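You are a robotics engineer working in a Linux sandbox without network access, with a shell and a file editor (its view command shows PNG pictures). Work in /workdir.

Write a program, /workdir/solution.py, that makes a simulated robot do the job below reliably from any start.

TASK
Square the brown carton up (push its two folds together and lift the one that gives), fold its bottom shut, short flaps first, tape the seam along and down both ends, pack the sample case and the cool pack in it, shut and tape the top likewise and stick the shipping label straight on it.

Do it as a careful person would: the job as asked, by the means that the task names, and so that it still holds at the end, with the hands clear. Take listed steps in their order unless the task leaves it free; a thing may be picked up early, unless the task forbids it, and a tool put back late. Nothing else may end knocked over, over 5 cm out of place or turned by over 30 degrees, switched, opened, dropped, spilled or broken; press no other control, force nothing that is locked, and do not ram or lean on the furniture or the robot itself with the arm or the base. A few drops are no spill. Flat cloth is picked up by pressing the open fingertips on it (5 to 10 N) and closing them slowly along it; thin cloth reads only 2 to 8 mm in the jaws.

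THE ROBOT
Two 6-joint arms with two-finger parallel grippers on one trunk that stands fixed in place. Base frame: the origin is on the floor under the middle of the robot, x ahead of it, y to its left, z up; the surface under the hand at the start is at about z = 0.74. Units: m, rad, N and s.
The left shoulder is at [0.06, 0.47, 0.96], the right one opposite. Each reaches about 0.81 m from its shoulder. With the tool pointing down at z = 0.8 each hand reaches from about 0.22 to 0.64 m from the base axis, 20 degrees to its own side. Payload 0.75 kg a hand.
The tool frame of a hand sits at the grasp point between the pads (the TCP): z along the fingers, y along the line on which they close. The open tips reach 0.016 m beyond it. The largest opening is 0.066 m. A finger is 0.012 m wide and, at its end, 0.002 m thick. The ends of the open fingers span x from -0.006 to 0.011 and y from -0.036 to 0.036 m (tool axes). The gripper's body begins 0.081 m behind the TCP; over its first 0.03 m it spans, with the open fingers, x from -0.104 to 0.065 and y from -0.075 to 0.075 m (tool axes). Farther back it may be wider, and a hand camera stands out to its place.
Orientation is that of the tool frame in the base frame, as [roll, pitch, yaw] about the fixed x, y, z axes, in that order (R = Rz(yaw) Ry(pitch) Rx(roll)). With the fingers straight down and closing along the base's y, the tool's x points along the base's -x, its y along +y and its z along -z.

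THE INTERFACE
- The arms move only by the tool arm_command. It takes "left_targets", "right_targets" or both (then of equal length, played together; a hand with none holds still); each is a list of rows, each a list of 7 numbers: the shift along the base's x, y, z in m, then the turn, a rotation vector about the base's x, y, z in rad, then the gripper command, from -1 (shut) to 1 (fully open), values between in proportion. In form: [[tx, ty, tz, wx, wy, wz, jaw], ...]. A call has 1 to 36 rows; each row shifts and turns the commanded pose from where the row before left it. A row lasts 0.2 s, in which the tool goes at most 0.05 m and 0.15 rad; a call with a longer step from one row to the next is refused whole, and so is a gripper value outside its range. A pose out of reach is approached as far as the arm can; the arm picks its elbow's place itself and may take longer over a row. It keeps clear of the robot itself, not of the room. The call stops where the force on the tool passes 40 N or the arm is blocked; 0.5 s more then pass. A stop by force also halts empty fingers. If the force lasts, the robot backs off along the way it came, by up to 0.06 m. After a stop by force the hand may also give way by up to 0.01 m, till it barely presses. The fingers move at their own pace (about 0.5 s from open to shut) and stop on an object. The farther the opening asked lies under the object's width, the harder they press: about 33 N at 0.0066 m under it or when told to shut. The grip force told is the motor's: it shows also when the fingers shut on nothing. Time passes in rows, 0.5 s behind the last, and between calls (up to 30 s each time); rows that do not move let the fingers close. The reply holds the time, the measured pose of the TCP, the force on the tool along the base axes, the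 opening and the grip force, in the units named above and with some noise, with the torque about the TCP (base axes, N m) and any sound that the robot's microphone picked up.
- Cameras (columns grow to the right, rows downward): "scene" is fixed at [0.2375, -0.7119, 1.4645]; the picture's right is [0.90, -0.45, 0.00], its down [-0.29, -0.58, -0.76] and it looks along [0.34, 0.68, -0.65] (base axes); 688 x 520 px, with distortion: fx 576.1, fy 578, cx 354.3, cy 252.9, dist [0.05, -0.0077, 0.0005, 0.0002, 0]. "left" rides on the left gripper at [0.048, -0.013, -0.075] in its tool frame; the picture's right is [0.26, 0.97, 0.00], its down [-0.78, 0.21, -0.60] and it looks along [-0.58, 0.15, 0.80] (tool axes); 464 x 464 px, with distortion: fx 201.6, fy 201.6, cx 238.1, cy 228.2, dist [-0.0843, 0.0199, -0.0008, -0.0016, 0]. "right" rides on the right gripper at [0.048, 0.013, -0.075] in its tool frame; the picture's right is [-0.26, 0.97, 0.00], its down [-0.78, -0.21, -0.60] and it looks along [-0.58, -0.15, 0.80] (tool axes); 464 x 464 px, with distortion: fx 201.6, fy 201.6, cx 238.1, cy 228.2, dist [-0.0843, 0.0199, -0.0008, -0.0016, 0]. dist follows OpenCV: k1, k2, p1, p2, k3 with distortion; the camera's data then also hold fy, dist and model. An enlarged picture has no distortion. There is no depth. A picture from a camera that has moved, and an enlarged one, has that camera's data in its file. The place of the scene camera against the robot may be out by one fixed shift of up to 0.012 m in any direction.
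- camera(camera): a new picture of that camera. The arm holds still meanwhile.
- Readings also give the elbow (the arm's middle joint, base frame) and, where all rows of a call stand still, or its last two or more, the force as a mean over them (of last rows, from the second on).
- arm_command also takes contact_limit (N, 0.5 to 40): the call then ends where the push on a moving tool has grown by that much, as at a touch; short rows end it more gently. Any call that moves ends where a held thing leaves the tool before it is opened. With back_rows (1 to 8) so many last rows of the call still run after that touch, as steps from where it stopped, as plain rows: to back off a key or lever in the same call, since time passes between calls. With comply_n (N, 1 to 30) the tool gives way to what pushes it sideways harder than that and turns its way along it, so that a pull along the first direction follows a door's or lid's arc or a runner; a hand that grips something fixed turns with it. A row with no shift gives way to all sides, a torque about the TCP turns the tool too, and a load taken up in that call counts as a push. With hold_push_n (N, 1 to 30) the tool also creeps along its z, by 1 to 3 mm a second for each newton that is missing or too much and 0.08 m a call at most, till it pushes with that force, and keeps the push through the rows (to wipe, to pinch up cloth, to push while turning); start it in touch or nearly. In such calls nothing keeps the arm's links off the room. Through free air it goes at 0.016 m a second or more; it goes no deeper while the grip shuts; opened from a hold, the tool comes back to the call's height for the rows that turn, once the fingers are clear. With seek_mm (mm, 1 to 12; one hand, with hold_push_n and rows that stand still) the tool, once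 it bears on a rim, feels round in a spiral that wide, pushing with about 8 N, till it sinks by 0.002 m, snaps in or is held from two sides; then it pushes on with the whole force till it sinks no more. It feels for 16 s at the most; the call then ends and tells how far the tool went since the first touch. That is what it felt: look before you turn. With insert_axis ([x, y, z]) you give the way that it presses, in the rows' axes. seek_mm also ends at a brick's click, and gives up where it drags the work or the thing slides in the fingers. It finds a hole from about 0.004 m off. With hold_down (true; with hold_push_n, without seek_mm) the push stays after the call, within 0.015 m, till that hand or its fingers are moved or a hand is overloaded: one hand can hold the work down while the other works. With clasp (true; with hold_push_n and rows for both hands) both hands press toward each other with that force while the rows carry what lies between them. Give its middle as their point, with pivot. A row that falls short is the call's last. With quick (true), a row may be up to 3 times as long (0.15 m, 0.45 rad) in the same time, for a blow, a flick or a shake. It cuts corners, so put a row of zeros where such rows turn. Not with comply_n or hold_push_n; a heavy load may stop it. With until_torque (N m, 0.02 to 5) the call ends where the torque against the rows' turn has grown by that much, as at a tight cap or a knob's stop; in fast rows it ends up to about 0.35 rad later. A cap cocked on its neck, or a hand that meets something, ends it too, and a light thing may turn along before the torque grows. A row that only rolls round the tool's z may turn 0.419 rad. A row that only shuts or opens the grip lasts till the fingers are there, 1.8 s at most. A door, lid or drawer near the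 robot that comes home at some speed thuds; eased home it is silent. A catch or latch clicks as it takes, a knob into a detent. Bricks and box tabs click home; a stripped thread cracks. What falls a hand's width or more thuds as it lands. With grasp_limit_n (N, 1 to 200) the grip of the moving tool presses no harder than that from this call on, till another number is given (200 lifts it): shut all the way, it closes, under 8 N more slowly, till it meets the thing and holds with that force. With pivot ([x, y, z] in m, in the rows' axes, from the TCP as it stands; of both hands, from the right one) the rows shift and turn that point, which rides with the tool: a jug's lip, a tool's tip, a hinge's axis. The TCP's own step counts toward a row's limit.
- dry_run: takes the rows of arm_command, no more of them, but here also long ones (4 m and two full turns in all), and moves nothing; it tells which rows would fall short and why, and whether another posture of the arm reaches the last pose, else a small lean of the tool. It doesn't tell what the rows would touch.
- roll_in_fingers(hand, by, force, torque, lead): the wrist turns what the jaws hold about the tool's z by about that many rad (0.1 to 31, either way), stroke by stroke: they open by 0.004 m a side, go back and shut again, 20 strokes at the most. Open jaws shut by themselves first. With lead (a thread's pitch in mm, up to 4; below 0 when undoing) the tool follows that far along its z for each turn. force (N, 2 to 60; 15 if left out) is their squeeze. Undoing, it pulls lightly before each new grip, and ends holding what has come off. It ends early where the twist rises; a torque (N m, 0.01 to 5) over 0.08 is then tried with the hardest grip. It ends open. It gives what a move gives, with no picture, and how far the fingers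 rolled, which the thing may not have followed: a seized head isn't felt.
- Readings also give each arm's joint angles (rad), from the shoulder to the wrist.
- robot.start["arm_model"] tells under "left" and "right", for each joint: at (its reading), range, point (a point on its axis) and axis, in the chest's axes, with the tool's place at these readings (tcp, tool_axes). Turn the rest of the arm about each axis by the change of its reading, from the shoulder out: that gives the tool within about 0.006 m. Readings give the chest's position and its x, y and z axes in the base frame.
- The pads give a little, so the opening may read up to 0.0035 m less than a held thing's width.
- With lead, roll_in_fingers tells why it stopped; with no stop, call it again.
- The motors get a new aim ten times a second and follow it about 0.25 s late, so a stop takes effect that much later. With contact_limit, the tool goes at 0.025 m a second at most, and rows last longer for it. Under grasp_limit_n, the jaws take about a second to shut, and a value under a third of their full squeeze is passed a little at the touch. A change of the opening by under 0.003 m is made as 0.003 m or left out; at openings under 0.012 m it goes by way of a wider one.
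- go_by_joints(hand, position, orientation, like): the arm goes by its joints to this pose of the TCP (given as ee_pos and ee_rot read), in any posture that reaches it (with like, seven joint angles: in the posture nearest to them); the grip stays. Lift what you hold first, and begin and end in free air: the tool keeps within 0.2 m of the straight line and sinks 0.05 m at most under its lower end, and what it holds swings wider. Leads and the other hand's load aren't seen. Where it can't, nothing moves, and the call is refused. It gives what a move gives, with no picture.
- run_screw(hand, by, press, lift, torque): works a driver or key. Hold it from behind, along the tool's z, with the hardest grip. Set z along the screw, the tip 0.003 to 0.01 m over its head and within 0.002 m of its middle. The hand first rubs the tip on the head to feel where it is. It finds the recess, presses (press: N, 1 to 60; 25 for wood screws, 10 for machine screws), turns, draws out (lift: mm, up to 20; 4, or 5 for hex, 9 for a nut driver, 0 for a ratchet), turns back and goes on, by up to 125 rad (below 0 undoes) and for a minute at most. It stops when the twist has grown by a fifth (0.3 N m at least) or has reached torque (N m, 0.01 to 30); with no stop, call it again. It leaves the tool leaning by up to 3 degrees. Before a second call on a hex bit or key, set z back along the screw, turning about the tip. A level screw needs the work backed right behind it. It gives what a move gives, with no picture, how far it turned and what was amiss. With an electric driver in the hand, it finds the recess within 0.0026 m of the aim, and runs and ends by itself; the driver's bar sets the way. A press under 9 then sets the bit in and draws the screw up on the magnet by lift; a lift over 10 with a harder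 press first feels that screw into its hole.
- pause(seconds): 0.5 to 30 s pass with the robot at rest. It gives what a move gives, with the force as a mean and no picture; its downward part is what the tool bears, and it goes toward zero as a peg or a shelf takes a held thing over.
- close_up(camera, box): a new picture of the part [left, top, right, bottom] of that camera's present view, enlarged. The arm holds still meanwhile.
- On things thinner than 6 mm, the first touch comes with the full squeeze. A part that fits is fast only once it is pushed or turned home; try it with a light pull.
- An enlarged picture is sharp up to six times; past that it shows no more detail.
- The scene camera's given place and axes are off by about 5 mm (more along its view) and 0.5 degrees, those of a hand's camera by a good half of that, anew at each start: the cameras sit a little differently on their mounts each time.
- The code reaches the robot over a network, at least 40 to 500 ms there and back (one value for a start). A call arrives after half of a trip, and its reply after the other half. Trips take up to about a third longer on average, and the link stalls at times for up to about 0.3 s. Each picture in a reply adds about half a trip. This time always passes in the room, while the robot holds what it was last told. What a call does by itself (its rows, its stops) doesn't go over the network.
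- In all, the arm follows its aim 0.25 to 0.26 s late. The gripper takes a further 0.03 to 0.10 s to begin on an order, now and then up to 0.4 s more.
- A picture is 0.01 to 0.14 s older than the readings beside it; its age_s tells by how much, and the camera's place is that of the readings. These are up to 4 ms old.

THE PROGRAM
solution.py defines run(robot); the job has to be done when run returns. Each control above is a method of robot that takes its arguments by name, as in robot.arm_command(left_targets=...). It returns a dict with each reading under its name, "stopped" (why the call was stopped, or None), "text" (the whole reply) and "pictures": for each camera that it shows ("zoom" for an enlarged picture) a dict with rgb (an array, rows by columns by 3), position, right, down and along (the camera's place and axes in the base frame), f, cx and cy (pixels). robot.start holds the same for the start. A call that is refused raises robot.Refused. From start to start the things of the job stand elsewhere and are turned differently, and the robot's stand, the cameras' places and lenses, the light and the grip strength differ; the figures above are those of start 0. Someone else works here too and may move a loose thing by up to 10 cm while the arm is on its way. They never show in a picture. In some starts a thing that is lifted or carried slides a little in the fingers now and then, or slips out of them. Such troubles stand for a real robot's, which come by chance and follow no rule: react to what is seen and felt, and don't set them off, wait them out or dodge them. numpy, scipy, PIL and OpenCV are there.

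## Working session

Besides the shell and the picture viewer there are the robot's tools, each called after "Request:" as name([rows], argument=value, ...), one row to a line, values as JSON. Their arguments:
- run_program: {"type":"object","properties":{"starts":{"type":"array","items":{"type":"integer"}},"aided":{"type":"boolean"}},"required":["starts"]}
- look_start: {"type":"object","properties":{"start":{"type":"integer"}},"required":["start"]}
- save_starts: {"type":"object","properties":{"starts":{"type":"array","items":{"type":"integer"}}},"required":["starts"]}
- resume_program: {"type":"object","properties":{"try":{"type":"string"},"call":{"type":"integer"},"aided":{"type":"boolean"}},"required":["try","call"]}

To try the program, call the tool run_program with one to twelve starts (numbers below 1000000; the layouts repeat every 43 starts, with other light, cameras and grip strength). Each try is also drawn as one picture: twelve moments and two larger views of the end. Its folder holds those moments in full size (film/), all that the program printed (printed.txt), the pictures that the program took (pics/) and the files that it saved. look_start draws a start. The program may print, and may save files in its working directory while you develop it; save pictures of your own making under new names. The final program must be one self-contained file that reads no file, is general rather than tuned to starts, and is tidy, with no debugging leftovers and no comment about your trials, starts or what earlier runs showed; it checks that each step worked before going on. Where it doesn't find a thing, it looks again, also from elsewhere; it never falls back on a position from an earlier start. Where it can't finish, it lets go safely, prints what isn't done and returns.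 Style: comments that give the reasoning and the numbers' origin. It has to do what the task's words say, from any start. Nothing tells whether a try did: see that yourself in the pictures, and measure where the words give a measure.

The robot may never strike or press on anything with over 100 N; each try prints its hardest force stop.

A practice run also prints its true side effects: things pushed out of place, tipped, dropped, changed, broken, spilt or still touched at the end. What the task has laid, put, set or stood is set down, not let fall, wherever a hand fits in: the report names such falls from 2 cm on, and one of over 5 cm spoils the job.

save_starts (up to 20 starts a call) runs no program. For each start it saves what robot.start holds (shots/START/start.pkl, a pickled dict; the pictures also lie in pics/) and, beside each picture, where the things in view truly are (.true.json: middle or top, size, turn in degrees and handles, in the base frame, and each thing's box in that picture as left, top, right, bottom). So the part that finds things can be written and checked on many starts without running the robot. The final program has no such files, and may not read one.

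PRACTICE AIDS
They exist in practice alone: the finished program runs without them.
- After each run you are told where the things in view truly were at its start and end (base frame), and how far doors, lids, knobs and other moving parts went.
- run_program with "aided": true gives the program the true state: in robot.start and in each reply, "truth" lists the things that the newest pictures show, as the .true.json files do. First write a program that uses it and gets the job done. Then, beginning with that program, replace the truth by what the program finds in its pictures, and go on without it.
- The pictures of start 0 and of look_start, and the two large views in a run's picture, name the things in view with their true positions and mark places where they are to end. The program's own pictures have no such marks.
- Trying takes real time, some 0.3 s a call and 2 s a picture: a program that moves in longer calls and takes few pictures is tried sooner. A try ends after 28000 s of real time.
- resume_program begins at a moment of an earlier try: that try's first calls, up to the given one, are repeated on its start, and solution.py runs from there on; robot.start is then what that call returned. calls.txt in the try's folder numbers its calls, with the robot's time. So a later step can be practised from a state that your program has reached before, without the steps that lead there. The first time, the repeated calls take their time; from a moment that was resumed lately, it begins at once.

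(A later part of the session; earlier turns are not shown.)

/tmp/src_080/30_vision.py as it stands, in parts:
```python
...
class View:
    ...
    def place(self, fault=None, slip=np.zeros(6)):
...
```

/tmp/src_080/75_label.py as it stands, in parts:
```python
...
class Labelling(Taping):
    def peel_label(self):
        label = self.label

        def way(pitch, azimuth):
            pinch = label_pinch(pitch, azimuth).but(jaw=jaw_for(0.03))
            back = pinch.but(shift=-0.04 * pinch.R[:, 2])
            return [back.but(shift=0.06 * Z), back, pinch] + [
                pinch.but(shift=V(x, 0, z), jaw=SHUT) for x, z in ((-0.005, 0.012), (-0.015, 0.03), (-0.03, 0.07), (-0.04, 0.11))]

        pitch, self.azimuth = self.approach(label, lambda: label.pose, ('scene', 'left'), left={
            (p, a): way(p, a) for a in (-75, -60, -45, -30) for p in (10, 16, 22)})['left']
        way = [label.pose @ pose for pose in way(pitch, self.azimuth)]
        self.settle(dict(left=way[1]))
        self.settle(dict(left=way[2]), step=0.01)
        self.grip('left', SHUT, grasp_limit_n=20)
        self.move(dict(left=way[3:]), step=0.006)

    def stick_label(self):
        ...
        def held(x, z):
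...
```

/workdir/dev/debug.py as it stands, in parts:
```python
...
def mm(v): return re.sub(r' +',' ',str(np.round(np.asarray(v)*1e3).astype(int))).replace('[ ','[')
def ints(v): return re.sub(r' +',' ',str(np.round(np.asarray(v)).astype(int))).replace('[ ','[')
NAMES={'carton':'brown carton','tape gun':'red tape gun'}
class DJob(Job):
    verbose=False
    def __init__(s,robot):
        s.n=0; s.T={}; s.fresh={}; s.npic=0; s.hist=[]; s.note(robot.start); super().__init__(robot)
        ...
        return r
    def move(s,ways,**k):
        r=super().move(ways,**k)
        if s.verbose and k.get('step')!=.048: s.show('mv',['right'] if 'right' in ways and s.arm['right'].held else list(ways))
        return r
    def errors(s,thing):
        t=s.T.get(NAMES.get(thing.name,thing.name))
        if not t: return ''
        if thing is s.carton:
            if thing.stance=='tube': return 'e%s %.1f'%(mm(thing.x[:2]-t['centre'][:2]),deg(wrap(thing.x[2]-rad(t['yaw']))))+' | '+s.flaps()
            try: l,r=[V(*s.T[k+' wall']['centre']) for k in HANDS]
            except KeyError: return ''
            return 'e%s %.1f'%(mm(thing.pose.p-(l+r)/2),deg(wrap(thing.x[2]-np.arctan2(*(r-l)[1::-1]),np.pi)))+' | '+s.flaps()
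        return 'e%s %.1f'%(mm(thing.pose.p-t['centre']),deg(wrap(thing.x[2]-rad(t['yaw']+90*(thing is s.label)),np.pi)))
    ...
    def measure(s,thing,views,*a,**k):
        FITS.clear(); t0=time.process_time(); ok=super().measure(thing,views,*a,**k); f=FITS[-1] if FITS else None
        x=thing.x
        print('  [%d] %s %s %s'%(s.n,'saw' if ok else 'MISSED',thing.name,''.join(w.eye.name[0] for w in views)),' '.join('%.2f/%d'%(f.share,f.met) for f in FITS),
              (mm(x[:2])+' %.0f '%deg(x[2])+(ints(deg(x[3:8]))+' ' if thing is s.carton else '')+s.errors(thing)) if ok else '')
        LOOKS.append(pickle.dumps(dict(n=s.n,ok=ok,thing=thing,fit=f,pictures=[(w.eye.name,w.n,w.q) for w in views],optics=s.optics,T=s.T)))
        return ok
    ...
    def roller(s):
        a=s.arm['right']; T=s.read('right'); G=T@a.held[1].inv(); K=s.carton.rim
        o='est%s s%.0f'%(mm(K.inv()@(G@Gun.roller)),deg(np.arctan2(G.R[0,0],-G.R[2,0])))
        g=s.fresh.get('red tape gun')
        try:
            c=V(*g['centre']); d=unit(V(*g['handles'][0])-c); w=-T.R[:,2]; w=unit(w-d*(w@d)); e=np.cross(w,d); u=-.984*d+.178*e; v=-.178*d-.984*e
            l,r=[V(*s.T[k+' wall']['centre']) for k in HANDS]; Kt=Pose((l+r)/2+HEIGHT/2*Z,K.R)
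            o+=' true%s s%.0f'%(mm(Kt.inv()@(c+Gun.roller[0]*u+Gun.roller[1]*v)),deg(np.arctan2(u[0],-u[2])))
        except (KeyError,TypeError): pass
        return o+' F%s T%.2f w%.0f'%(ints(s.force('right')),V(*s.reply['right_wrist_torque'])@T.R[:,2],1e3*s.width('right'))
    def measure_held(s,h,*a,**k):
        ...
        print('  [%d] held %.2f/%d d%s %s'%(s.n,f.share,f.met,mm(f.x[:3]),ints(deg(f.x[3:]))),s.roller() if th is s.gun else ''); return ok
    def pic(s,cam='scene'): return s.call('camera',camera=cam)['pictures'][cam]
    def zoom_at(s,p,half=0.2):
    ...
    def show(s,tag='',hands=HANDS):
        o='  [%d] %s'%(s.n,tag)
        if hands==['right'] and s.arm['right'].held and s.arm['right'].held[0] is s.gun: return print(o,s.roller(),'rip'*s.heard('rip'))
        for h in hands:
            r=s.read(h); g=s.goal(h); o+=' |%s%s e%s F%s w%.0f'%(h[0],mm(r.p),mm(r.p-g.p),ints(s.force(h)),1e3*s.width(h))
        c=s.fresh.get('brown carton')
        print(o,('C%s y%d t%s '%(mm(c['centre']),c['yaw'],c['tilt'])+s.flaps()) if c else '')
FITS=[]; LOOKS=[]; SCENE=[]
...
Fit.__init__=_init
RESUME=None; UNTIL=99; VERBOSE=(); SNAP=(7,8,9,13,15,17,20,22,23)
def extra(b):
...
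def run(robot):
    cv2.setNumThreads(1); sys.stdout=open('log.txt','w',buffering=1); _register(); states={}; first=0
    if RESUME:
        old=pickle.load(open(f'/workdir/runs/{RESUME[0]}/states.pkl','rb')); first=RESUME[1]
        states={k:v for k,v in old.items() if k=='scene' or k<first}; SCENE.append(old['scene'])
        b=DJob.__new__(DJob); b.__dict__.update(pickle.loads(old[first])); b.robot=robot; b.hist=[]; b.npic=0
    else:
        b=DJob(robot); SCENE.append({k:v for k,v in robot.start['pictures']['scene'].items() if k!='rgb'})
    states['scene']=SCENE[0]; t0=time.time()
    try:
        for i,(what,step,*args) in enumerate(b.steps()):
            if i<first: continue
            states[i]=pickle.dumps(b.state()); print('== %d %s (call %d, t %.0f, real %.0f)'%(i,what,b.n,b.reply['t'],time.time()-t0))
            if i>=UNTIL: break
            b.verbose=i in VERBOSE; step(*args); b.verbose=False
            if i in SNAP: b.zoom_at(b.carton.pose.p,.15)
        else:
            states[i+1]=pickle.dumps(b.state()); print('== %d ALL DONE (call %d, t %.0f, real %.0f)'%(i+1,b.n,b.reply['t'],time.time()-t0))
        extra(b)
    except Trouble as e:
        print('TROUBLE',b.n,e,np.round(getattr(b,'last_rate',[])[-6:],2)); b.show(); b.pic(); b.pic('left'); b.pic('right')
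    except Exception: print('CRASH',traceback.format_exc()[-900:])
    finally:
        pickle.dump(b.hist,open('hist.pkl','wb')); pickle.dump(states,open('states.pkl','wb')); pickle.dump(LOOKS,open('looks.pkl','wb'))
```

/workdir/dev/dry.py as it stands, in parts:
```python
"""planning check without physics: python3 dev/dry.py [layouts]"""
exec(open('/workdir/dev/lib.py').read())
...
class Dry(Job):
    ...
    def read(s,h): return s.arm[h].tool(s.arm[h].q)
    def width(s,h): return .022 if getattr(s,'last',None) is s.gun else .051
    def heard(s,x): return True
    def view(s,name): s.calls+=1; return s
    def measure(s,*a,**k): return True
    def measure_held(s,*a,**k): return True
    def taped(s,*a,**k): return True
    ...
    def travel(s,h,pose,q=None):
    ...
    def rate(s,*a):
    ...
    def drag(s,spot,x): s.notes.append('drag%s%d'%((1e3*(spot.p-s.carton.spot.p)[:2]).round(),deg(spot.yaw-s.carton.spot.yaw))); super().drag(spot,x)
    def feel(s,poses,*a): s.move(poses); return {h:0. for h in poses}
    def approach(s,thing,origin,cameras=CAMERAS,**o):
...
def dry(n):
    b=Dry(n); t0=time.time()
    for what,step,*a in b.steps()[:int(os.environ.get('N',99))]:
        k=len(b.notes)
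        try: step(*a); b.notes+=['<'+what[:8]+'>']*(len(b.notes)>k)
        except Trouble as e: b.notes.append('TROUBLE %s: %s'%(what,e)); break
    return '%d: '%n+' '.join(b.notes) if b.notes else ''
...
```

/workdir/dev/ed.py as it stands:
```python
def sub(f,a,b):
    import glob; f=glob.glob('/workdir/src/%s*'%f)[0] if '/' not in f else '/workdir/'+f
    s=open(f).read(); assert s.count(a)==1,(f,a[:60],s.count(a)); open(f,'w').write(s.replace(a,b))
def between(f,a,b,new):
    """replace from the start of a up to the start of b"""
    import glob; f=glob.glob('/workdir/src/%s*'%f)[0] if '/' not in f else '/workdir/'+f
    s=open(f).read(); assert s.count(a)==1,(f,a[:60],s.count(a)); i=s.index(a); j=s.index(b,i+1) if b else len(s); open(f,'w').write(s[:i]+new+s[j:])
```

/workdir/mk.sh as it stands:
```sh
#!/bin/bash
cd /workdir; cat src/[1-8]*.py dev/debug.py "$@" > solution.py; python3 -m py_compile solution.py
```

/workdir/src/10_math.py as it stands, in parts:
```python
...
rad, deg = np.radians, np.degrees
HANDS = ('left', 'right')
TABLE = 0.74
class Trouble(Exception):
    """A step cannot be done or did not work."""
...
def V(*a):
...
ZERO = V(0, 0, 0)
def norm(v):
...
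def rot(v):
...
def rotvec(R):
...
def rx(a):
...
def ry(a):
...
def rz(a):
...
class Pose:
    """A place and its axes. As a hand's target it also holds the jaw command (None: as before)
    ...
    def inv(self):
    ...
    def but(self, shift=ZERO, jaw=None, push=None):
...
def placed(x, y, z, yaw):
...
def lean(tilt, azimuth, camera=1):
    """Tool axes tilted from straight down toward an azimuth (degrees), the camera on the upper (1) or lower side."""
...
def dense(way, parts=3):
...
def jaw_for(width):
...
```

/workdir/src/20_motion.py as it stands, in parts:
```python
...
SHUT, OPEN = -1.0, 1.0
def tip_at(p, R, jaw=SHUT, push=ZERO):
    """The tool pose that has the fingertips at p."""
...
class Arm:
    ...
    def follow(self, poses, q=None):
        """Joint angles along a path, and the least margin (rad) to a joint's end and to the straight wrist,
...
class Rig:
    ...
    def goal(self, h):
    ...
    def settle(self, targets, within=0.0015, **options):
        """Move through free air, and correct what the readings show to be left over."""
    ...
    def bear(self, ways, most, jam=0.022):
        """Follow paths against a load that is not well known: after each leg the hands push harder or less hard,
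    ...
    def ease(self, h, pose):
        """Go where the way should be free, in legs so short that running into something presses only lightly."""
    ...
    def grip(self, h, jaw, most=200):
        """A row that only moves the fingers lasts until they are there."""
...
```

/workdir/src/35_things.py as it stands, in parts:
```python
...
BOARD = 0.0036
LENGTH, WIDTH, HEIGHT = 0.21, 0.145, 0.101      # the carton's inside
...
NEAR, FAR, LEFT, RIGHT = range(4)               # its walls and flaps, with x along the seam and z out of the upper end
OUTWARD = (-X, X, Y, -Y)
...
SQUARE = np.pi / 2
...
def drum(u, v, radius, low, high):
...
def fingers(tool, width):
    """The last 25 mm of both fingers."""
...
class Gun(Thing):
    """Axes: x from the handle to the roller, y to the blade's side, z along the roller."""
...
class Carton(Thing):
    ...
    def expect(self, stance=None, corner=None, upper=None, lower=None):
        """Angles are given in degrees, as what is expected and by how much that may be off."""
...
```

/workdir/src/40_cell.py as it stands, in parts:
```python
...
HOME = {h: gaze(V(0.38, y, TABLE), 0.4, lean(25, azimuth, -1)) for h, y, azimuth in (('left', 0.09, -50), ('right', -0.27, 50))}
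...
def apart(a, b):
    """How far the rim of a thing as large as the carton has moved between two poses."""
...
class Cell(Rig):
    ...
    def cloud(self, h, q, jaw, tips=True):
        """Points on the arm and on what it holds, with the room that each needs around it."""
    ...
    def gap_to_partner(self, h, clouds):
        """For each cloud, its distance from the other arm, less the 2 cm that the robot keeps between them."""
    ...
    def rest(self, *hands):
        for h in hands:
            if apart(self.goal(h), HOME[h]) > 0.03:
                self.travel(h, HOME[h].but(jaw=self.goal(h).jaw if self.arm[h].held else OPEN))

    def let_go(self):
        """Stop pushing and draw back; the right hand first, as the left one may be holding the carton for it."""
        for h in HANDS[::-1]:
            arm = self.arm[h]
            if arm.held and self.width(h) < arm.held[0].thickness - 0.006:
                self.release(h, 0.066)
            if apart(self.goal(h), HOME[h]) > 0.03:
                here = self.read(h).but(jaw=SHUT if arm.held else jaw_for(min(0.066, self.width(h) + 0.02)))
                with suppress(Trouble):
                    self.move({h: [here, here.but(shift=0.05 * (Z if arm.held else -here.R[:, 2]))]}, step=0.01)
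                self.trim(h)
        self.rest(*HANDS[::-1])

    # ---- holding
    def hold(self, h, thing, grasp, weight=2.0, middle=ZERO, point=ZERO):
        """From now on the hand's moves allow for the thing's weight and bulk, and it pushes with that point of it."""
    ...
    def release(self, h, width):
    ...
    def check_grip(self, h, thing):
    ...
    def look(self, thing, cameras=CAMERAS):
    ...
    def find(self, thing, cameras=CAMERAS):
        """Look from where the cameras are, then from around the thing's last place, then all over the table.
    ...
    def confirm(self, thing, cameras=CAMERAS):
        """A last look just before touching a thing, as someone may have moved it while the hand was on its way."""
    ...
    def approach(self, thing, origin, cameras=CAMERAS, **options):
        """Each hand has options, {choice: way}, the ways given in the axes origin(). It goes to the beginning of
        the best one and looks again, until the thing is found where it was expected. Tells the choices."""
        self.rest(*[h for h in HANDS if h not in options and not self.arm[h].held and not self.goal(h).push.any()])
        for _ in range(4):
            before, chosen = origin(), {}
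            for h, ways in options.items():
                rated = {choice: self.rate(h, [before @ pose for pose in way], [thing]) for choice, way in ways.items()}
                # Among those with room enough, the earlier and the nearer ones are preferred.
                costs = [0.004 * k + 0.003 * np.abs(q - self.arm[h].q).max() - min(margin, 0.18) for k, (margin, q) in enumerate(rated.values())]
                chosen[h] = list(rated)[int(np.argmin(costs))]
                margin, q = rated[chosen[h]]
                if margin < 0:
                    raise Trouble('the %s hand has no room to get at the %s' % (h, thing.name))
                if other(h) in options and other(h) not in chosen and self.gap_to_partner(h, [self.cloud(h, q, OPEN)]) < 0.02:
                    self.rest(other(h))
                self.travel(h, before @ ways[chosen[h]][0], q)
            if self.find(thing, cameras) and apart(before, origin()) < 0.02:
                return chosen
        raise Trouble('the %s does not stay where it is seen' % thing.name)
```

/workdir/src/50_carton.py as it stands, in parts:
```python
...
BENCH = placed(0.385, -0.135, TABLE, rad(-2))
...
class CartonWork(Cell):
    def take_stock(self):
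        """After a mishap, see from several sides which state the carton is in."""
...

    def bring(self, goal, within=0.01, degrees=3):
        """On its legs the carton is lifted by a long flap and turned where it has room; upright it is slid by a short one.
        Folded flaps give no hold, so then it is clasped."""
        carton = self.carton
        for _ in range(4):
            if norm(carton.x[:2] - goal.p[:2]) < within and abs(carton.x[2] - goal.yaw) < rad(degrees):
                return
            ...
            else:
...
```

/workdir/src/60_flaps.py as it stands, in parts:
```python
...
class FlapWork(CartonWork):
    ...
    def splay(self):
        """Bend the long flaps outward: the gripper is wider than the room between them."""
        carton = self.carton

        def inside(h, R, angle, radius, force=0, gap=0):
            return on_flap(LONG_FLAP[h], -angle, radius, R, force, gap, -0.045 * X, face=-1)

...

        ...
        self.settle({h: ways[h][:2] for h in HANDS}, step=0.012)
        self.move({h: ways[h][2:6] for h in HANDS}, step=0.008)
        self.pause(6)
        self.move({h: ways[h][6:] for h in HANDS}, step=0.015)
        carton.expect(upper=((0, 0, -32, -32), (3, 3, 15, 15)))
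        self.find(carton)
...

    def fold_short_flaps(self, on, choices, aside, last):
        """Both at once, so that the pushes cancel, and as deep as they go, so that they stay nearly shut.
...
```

```bash
cd /workdir; cat > src/65_packing.py <<'E'
# ---------------------------------------------------------------- packing

# The left hand cannot reach into the carton and the right one not the tray, so things change hands on the table here.
RELAY = V(0.275, -0.11)
BEHIND_RELAY = placed(0.47, -0.135, TABLE, 0)
FLOOR = HEIGHT - 0.0065         # below the rim
ITEM_SLIP = (0.006, 0.0005, 0.006, 0.01, 0.15, 0.01)


def to_relay(item):
    return [placed(*RELAY, TABLE + item.half[2] + z, -SQUARE) for z in (0.06, 0.02, 0)]


def takes(grasp):
    """The ways down to an item, either way round."""
    return {turn: [take.but(shift=0.08 * Z), take] for turn in (0, np.pi) for take in [placed(0, 0, 0, turn) @ grasp.but(jaw=OPEN)]}


class Packing(FlapWork):

    def pick(self, h, item, grasps, way):
        """Take an item by one of the grasps that can then take it along the way."""
        options = {(k, turn): take for k, grasp in enumerate(grasps) for turn, take in takes(grasp).items()
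                   if self.rate(h, [pose @ grasp for pose in way], [item, self.carton])[0] > 0}
        if not options:
            raise Trouble('the %s hand does not reach where the %s is to go' % (h, item.name))
        k, turn = self.approach(item, lambda: item.pose, (h, 'scene'), **{h: options})[h]
        self.settle({h: item.pose @ options[k, turn][1].but(shift=0.04 * Z)})
        self.confirm(item, (h, 'scene'))
        take = item.pose @ options[k, turn][1]
        self.ease(h, take)
        self.grip(h, SHUT, 20)
        self.check_grip(h, item)
        self.hold(h, item, grasps[k].but(jaw=SHUT))
        self.move({h: take.but(shift=0.035 * Z, jaw=SHUT)}, step=0.015)

    def put(self, h, way, opening=0.066):
        """Set down what the hand holds, along a way given as poses of the item."""
        item, grasp = self.arm[h].held
        self.travel(h, way[0] @ grasp, self.rate(h, [pose @ grasp for pose in way], [self.carton])[1])
        self.measure_held(h, ITEM_SLIP)
        grasp = self.arm[h].held[1]
        self.settle({h: [pose @ grasp for pose in way[:-1]]}, step=0.015)
        self.bear({h: [pose @ grasp for pose in dense(way[-2:])[1:]]}, 2, jam=0.012)
        self.check_grip(h, item)
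        self.release(h, opening)
        item.put(way[-1])
        item.x[3] = way[-1].p[2] - item.half[2]
        self.move({h: [pose @ grasp.but(jaw=jaw_for(opening)) for pose in way[-2::-1]]}, step=0.02)

    def put_items_down(self):
        for h, arm in self.arm.items():
            if arm.held and isinstance(arm.held[0], Item):
                self.put(h, to_relay(arm.held[0]))

    def packed(self, item):
        return np.abs(self.carton.rim.inv() @ item.pose.p)[:2].max() < 0.06

    def stow(self, item, x, y, roll):
        """The fingers are thick, so the hand leans away from the wall that the item goes next to."""
        carton, grasp = self.carton, Pose((item.half[2] - 0.002) * Z, lean(0, 0, -1))
        self.put_items_down()
        self.rest(*HANDS)
        self.find(item)
        if not self.packed(item):
            self.bring(BEHIND_RELAY, 0.025, 8)
            room = max(self.rate('right', [item.pose @ pose for pose in take], [item])[0] for take in takes(grasp).values())
            if room < 0.12 and norm(item.x[:2] - RELAY) > 0.02:
                slanted = [Pose((item.half[2] - 0.008) * Z, lean(tilt, 0, side)) for side in (-1, 1) for tilt in (25, 35, 45)]
                self.pick('left', item, slanted, to_relay(item))
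                self.put('left', to_relay(item))
                self.rest('left')
            self.find(carton)
            low = item.half[2] + item.half[1] * abs(np.sin(rad(roll))) - FLOOR
            way = [carton.rim @ Pose(V(x, y, low + z), rx(rad(roll)))
                   for y, z, roll in ((-0.02, 0.18, max(0, roll)), (y, 0.045, roll), (y, 0, roll))]
            self.pick('right', item, [grasp], way)
            self.put('right', way, 0.06)
            item.x[3] = carton.rim.p[2] - FLOOR
            if not self.look(item, ('right',)) or not self.packed(item):
                raise Trouble('the %s is not seen in the carton' % item.name)
        self.things.remove(item)


E
cat > src/70_tape.py <<'E'
# ---------------------------------------------------------------- taping
# The gun stands on its edge in the plane of the seam and is drawn toward the robot: up the far wall, along the top,
# down the near wall. Its slope is the angle by which the handle leans from the upright toward the robot.

GUN_GRASP = Pose(V(-0.042, -0.017, -0.008), lean(0, 0, -1), SHUT)
GUN_SLIP = (0.005, 0.0005, 0.003, 0.02, 0.1, 0.12)
ROLLER = 0.0124
WALL = LENGTH / 2 + BOARD + ROLLER      # where the roller's axis is when it touches a short wall
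TOP = BOARD / 2 + ROLLER                # and when it touches the shut long flaps
# For each short wall: the gun's slope, the roller's lever below the grip (m) and the torque of the gun's weight (N m).
AT_WALL = {FAR: (-10, 0.174, -0.05), NEAR: (55, 0.132, 0.25)}


def standing_up(lying, turn):
    """Poses that stand the gun on its edge while its nose rests on the table; lifted flat, it pivots in the fingers.
    A turn about the nose keeps the wrist off its limit."""
    nose, roller = Gun.roller - 0.029 * Z, drum(*Gun.roller[:2], 0.012, -0.029, 0.026)
    poses = [Pose(lying @ nose - R @ nose, R) for f in np.linspace(0, 1, 7)
             for R in [lying.R @ rz(rad(turn * f)) @ ry(rad(30 * f)) @ rx(rad(80 * f))]]
    return [pose.but(shift=(TABLE - (pose @ roller)[:, 2].min()) * Z) for pose in poses]


def gun_ways(lying, grasp):
    return {turn: [pose @ grasp for pose in poses + [poses[-1].but(shift=0.1 * Z)]]
            for turn in (0, -15, -30, -45, -60) for poses in [standing_up(lying, turn)]}


class Taping(Packing):
    gun_place = None        # where the gun belongs, while it is away from there
    bias = ZERO             # where the roller is reckoned to be less where it is, in the axes of the rim

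    def hold_gun(self, grasp, lifted):
        self.hold('right', self.gun, grasp, 3.0 if lifted else 2.0, 0.03 * X if lifted else grasp.p, Gun.roller)

    def take_gun(self):
        gun, take = self.gun, GUN_GRASP.but(jaw=jaw_for(0.05))
        turn = self.approach(gun, lambda: gun.pose, ('right', 'scene'), right={
            turn: [take.but(shift=0.1 * Z), take] + [gun.pose.inv() @ pose for pose in way[::2] + way[-1:]]
            for turn, way in gun_ways(gun.pose, GUN_GRASP).items()})['right']
        self.settle(dict(right=gun.pose @ take.but(shift=0.05 * Z)))
        self.confirm(gun, ('right', 'scene'))
        self.ease('right', gun.pose @ take)
        self.grip('right', SHUT)
        self.check_grip('right', gun)
        self.gun_place, way = self.gun_place or gun.pose, gun_ways(gun.pose, GUN_GRASP)[turn]
        self.hold_gun(GUN_GRASP, False)
        self.move(dict(right=way[:-1]), step=0.02, turn=0.08)
        self.hold_gun(GUN_GRASP, True)
        self.move(dict(right=way[-1]))
        self.measure_held('right', GUN_SLIP)

    def return_gun(self):
        gun, arm = self.gun, self.arm['right']
        if self.gun_place and not arm.held:
            self.find(gun)
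            if apart(gun.pose, self.gun_place) > 0.035:
                self.take_gun()
        if self.gun_place and arm.held:
            rated = {turn: self.rate('right', way[::-2]) for turn, way in gun_ways(self.gun_place, arm.held[1]).items()}
            turn = max(rated, key=lambda turn: min(rated[turn][0], 0.15))
            self.travel('right', gun_ways(self.gun_place, arm.held[1])[turn][-1], rated[turn][1])
            self.measure_held('right', GUN_SLIP)
            way = gun_ways(self.gun_place, arm.held[1])[turn][-2::-1]
            self.settle(dict(right=way[0].but(shift=0.02 * Z)))
            self.move(dict(right=way[0]), step=0.005)
            self.hold_gun(arm.held[1], False)
            self.move(dict(right=way[1:]), step=0.02, turn=0.08)
            self.release('right', 0.055)
            gun.put(self.gun_place)
            self.move(dict(right=self.goal('right').but(shift=0.1 * Z)))
            self.find(gun, ('right', 'scene'))
            if apart(gun.pose, self.gun_place) > 0.035:
                raise Trouble('the tape gun is not back in its place')
        self.gun_place = None

    def gun_at(self, x, z, slope, push=(0, 0), twist=0):
        """The tool's pose for the roller's axis at (x, z) from the rim, twisted on about the grip by some degrees.
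        A gun that has slipped out of its plane is turned back into it as far as the wrist allows."""
        arm, rim = self.arm['right'], self.carton.rim
        seam = placed(*(rim @ (V(x, 0, z) + self.bias)), np.clip(rim.yaw, rad(-5), 0))
        gun, slip = seam.R @ ry(-rad(slope)) @ np.column_stack([-Z, X, -Y]), rotvec(arm.held[1].R @ GUN_GRASP.R.T)
        for share in (1, 0.66, 0.33, 0):
            R = gun @ rot(slip * V(share, share, 1)) @ GUN_GRASP.R
            pose = Pose(seam.p - R @ (arm.held[1].inv() @ Gun.roller), rot(seam.R @ Y * rad(twist)) @ R, SHUT,
                        seam.R @ V(push[0], 0, push[1]))
            if arm.follow([pose], arm.q)[1] > 0.04:
                break
        return pose

    def roll_on_wall(self, wall, heights):
        """Press the roller on a short wall and roll through the heights. The tape takes from 4 N on, and the handle
        gives in the fingers by up to 25 degrees, so the hand twists on until the wrist's torque shows 5 N. The soft arm
        is kept in its place meanwhile, and with it the roller. Tells the least force, and the last twist and shift."""
        (slope, lever, weight), end = AT_WALL[wall], OUTWARD[wall][0]
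        twist, shift, forces = 0, ZERO, []
        for z in heights:
            for push in [5] * 2 if forces else [2, 4] + [5] * 10:
                pose = self.gun_at(end * WALL, z, slope, (-end * push, 0), end * twist)
                self.move(dict(right=pose.but(shift=shift)), step=0.005, turn=0.06)
                shift = np.clip(shift + 0.7 * (pose.p - self.read('right').p), -0.012, 0.012)
                force = (-end * self.twist('right') - weight) / lever
                if force > 4.9 or twist >= 28:
                    break
                twist += 1.5 if push < 5 or forces else 3
            forces.append(force)
        return min(forces), end * twist, shift

    def roll_on_top(self, stops, level):
        """A millimetre makes 2 N here, so the level is taken from where the hand comes to rest."""
        for x in stops:
            pose = self.gun_at(x, level, 3, (0, -10))
            self.move(dict(right=pose), step=0.008)
            level += self.read('right').p[2] - pose.p[2]
            if abs(level - TOP) > 0.012:
                raise Trouble('the roller is not on the carton')
        return level

    def run_tape(self):
        carton, at = self.carton, self.gun_at
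        tilt = 48 if carton.stance == 'legs' else 42

        def straddle(z, force=0, back=0):
            return carton.rim @ tip_at(V(-0.078, 0, z + 0.006 * np.sin(rad(tilt))), lean(tilt, -28), OPEN, V(back, 0, -force))

        def beside(z, force=0, y=0.05):
            return carton.rim @ tip_at(V(0.02, y, z + 0.0045), lean(48, -75, -1), SHUT, -force * Z)

        def go(step, **ways):
            self.move(ways, step=step, turn=0.06)

        # With a finger on each, the left hand holds the long flaps shut and the carton in its place.
        self.approach(carton, lambda: carton.rim, ('scene', 'left'), left={0: [carton.rim.inv() @ straddle(z) for z in (0.1, 0)]})
        self.settle(dict(left=straddle(0.055)))
        go(0.005, left=[straddle(z, force) for z, force in ((0.025, 3), (0.012, 6), (0.003, 8), (0.002, 14))])
        if self.read('left').p[2] > self.goal('left').p[2] + 0.008:
            raise Trouble('the long flaps do not shut')
        carton.expect(upper=(90, 1))
        self.confirm(carton, ('scene', 'left'))
        go(0.005, left=self.goal('left').but(push=carton.rim.R @ V(3, 0, -14)))

        # The hanging gun sags by 4 mm less than the arm's model says.
        self.bias = V(0, 0, -0.004)
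        way = [at(0.145, -0.04, -10).but(shift=-0.1 * Y), at(0.14, -0.05, -10), at(WALL, -0.05, -10, twist=20), at(WALL, 0, -10, twist=20),
               at(0.1, TOP, -3), at(-0.1, TOP, 3), at(-0.13, TOP, 55), at(-0.125, -0.06, 55, twist=-20), at(-WALL, -0.06, 28)]
        self.travel('right', way[0], self.rate('right', way, [carton])[1])
        self.settle(dict(right=at(0.142, -0.055, -10)), step=0.015)
        self.measure_held('right', GUN_SLIP)
        self.settle(dict(right=at(0.13, -0.052, -10)), step=0.01)
        far, _, _ = self.roll_on_wall(FAR, np.linspace(-0.052, -0.006, 4))

        # The roller cannot climb round an edge under load, so it is lifted round.
        go(0.005, right=[at(WALL, -0.003, -10), at(WALL, TOP + 0.008, -5)], left=self.goal('left').but(push=-14 * Z))
        self.measure_held('right', GUN_SLIP)
        self.settle(dict(right=at(0.093, TOP + 0.008, 0)))
        level = self.roll_on_top((0.093, 0.093, 0.09, 0.06), TOP)
        self.measure_held('right', GUN_SLIP)
        level = self.roll_on_top((0.04, 0, -0.035), level)

        # The tape holds the flaps now; the left hand makes way and holds the carton from the side.
        self.move(dict(left=[straddle(0.002), straddle(0.04), straddle(0.08).but(shift=0.14 * Y, jaw=SHUT)]))
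        way = [beside(0.08, y=0.13), beside(0.02), beside(0)]
        self.travel('left', way[0], self.rate('left', way, [carton])[1])
        self.settle(dict(left=way[1]))
        go(0.005, left=[beside(0.002), beside(0.002, 16)])
        level = self.roll_on_top((-0.07, -0.097), level)
        go(0.005, right=[at(-0.097, level, 3), at(-0.102, level + 0.006, 3)])
        go(0.03, right=[at(-0.115, TOP + 0.008, 35), at(-0.132, TOP, 55)])
        self.measure_held('right', GUN_SLIP)
        self.settle(dict(right=at(-0.13, -0.009, 55)), step=0.005)
        near, twist, shift = self.roll_on_wall(NEAR, np.linspace(-0.009, -0.06, 4))

        # Raising the handle brings the blade against the wall.
        for slope in (42, 36, 30, 25, 20):
            if not self.heard('snap'):
                go(0.03, right=at(-WALL, -0.06, slope, (3, 0), twist + 2).but(shift=shift))
        go(0.015, right=at(-0.15, -0.05, 30))
        if min(far, near) < 4.2:
            raise Trouble('the tape has not been pressed on the end walls')

    def tape_seam(self):
        if not self.stands_at(BENCH, 0.015, 4):
            self.return_gun()
            self.bring(BENCH)
        if not self.arm['right'].held:
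            self.take_gun()
        self.run_tape()
        self.let_go()


E
cat > src/85_job.py <<'E'
# ---------------------------------------------------------------- the job

class Job(Labelling):

    def steps(self):
        """Each step begins by seeing how things stand, so it can be taken again if it goes wrong."""
        return [('find the things', self.survey),
                ('square the carton up', self.square),
                ('turn it bottom up', self.bottom_up),
                ("fold the bottom's short flaps", self.fold_bottom_ends),
                ("fold the bottom's long flaps", self.close_bottom),
                ('tape the bottom', self.tape_seam),
                ('put the tape gun back', self.return_gun),
                ('tip the carton on its end', partial(self.tip, 'end')),
                ('stand it upright', partial(self.tip, 'over')),
                ('open its top wide', self.open_top),
                ('pack the cool pack', partial(self.stow, self.pack, -0.015, 0.037, 18)),
                ('pack the sample case', partial(self.stow, self.case, -0.025, -0.028, -8)),
                ('fold the top shut', self.close_top),
                ('tape the top', self.tape_seam),
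                ('put the tape gun back', self.return_gun),
                ('stick the label on', self.label_carton),
                ('take the hands away', partial(self.rest, *HANDS))]

    def recover(self):
        with suppress(Trouble):
            self.let_go()
            if self.carton.seen:
                self.take_stock()

    def attempt(self, what, step):
        for _ in range(4):
            try:
                step()
                return True
            except Trouble as trouble:
                print('Could not %s: %s.' % (what, trouble))
                self.recover()
        return False

    def give_up(self):
        for step in (self.put_items_down, self.return_gun, self.let_go):
            with suppress(Trouble):
                step()


E
cat > src/90_run.py <<'E'
def run(robot):
    cv2.setNumThreads(1)
    job = Job(robot)
    steps = job.steps()
    for done, (what, step) in enumerate(steps):
        if not job.attempt(what, step):
            job.give_up()
            print('Not done: %s.' % '; '.join(what for what, _ in steps[done:]))
            return
    print('The carton is packed, taped and labelled.')
E
cat > /tmp/e.py <<'E'
exec(open('/workdir/dev/ed.py').read())
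sub('50','''    def bring(self, goal, within=0.01, degrees=3):''','''    def stands_at(self, goal, within, degrees):
        return norm(self.carton.x[:2] - goal.p[:2]) < within and abs(self.carton.x[2] - goal.yaw) < rad(degrees)

    def bring(self, goal, within=0.01, degrees=3):''')
sub('50',"if norm(carton.x[:2] - goal.p[:2]) < within and abs(carton.x[2] - goal.yaw) < rad(degrees):","if self.stands_at(goal, within, degrees):")
sub('65',"    def pick(self",'''    def open_top(self):
        self.bring(BEHIND_RELAY)
        self.splay()

    def pick(self''')
sub('60',"""        carton = self.carton
        leaving = self.fold_short_flaps(dict(left=on_near""","""        carton = self.carton
        self.bring(placed(*BENCH.p, 0))
        leaving = self.fold_short_flaps(dict(left=on_near""")
sub('40',"here.but(shift=0.05 * (Z if arm.held else -here.R[:, 2]))]}, step=0.01)","here.but(shift=0.13 * Z if arm.held else -0.05 * here.R[:, 2])]}, step=0.012)")
sub('40',"        self.rest(*HANDS[::-1])\n","        self.rest(*[h for h in HANDS[::-1] if not self.arm[h].held])\n")
sub('40',"""            if apart(self.goal(h), HOME[h]) > 0.03:
                self.travel(h, HOME[h].but(jaw=self.goal(h).jaw if self.arm[h].held else OPEN))""","""            if apart(self.goal(h), HOME[h]) > 0.03 and not self.arm[h].held:
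                self.travel(h, HOME[h])""")
sub('40',"        self.rest(*[h for h in HANDS[::-1] if not self.arm[h].held])\n","        self.rest(*HANDS[::-1])\n")
sub('40',"if h not in options and not self.arm[h].held and not self.goal(h).push.any()])","if h not in options and not self.goal(h).push.any()])")
sub('75',"self.grip('left', SHUT, grasp_limit_n=20)","self.grip('left', SHUT, 20)")
open('/workdir/src/75_label.py','a').write('''    def label_carton(self):
        self.peel_label()
        self.stick_label()


''')
s=open('/workdir/src/75_label.py').read().replace("step=0.008)\n\n\n    def label_carton","step=0.008)\n\n    def label_carton"); open('/workdir/src/75_label.py','w').write(s)
s=open('/workdir/src/60_flaps.py').read().rstrip('\n')+'\n\n\n'; open('/workdir/src/60_flaps.py','w').write(s)
# harness
D='dev/debug.py'
sub(D,"F%s T%.2f w%.0f'%(ints(s.force('right')),V(*s.reply['right_wrist_torque'])@T.R[:,2],","T%.2f w%.0f'%(s.twist('right'),")
sub(D,"ints(s.force(h))","ints(s.reply[h+'_contact_force'])")
sub(D,"        FITS.clear(); t0=","""        t=s.T.get(NAMES.get(thing.name,thing.name))
        if t and thing.seen and thing is not s.carton and norm(thing.x[:2]-t['centre'][:2])>.03: print('  MOVED',thing.name,mm(V(*t['centre'][:2])-thing.x[:2]))
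        x0=thing.x.copy(); was=thing.seen
        FITS.clear(); t0=""")
sub(D,"        x=thing.x\n","""        x=thing.x
        if ok and was and norm(x[:2]-x0[:2])>.03: print('  JUMP',thing.name,mm(x[:2]-x0[:2]))
""")
sub(D,"    def pic(s,","""    def roll_on_wall(s,*a):
        r=super().roll_on_wall(*a); print('  [%d] WALL %.1f tw%.0f sh%s'%(s.n,r[0],r[1],mm(r[2]))); return r
    def recover(s):
        print('  RETRY',s.n,np.round(getattr(s,'last_rate',[])[-4:],2)); s.show(); s.pic(); v=s.verbose; s.verbose=False; super().recover(); s.verbose=v
    def pic(s,""")
sub(D,"SNAP=(7,8,9,13,15,17,20,22,23)","SNAP=(6,7,8,11,12,14,16)")
sub(D,"for i,(what,step,*args) in","for i,(what,step) in")
sub(D,"b.verbose=i in VERBOSE; step(*args); b.verbose=False\n","""b.verbose=i in VERBOSE
            if not b.attempt(what,step): b.verbose=False; b.give_up(); raise Trouble('gave up')
            b.verbose=False
""")
D='dev/dry.py'
sub(D,"    def heard(s,x): return True\n","    def heard(s,x): return True\n    def twist(s,h): return -1. if s.goal(h).push[0]<0 else 1.\n    def check_grip(s,*a): pass\n")
sub(D,"    def feel(s","""    def move(s,ways,**k):
        super().move(ways,**k); g=s.gap_to_partner('left',[s.cloud('left',s.arm['left'].q,s.goal('left').jaw)])[0]
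        s.near=min(getattr(s,'near',1),g)
    def feel(s""")
sub(D,"try: step(*a); b.notes+=","try: b.near=1; step(*a); b.notes+=['arms%d'%(1e3*b.near)]*int(b.near<.012); b.notes+=")
E
python3 /tmp/e.py; echo "VERBOSE=(5,13)" > dev/cur.py; ./mk.sh dev/cur.py; time OMP_NUM_THREADS=1 python3 dev/dry.py 10 13 21 24 35 20 2>&1 | tail -20
```

```text
10: drag[-40. -20.]0 <square t> arms-1 <tape the> (3) TQ70 arms-2 <tape the>
13: drag[0. 0.]35 drag[-50.  40.]0 <square t> arms-1 <tape the> (3) arms-2 <tape the>
21: drag[0. 0.]-13 drag[-38. -40.]0 <square t> arms-1 <tape the> 3/23 <stand it> 1 <pack the> (3) arms-2 <tape the>
24: drag[-37. -40.]0 <square t> arms-1 <tape the> (3) arms-2 <tape the>
35: drag[  0. -60.]0 <square t> arms-1 <tape the> (3) arms-2 <tape the>
20: drag[22.  0.]0 8/7 <square t> arms-1 <tape the> (3) arms-2 <tape the>
real	0m54.579s
user	1m26.627s
sys	0m0.126s
```

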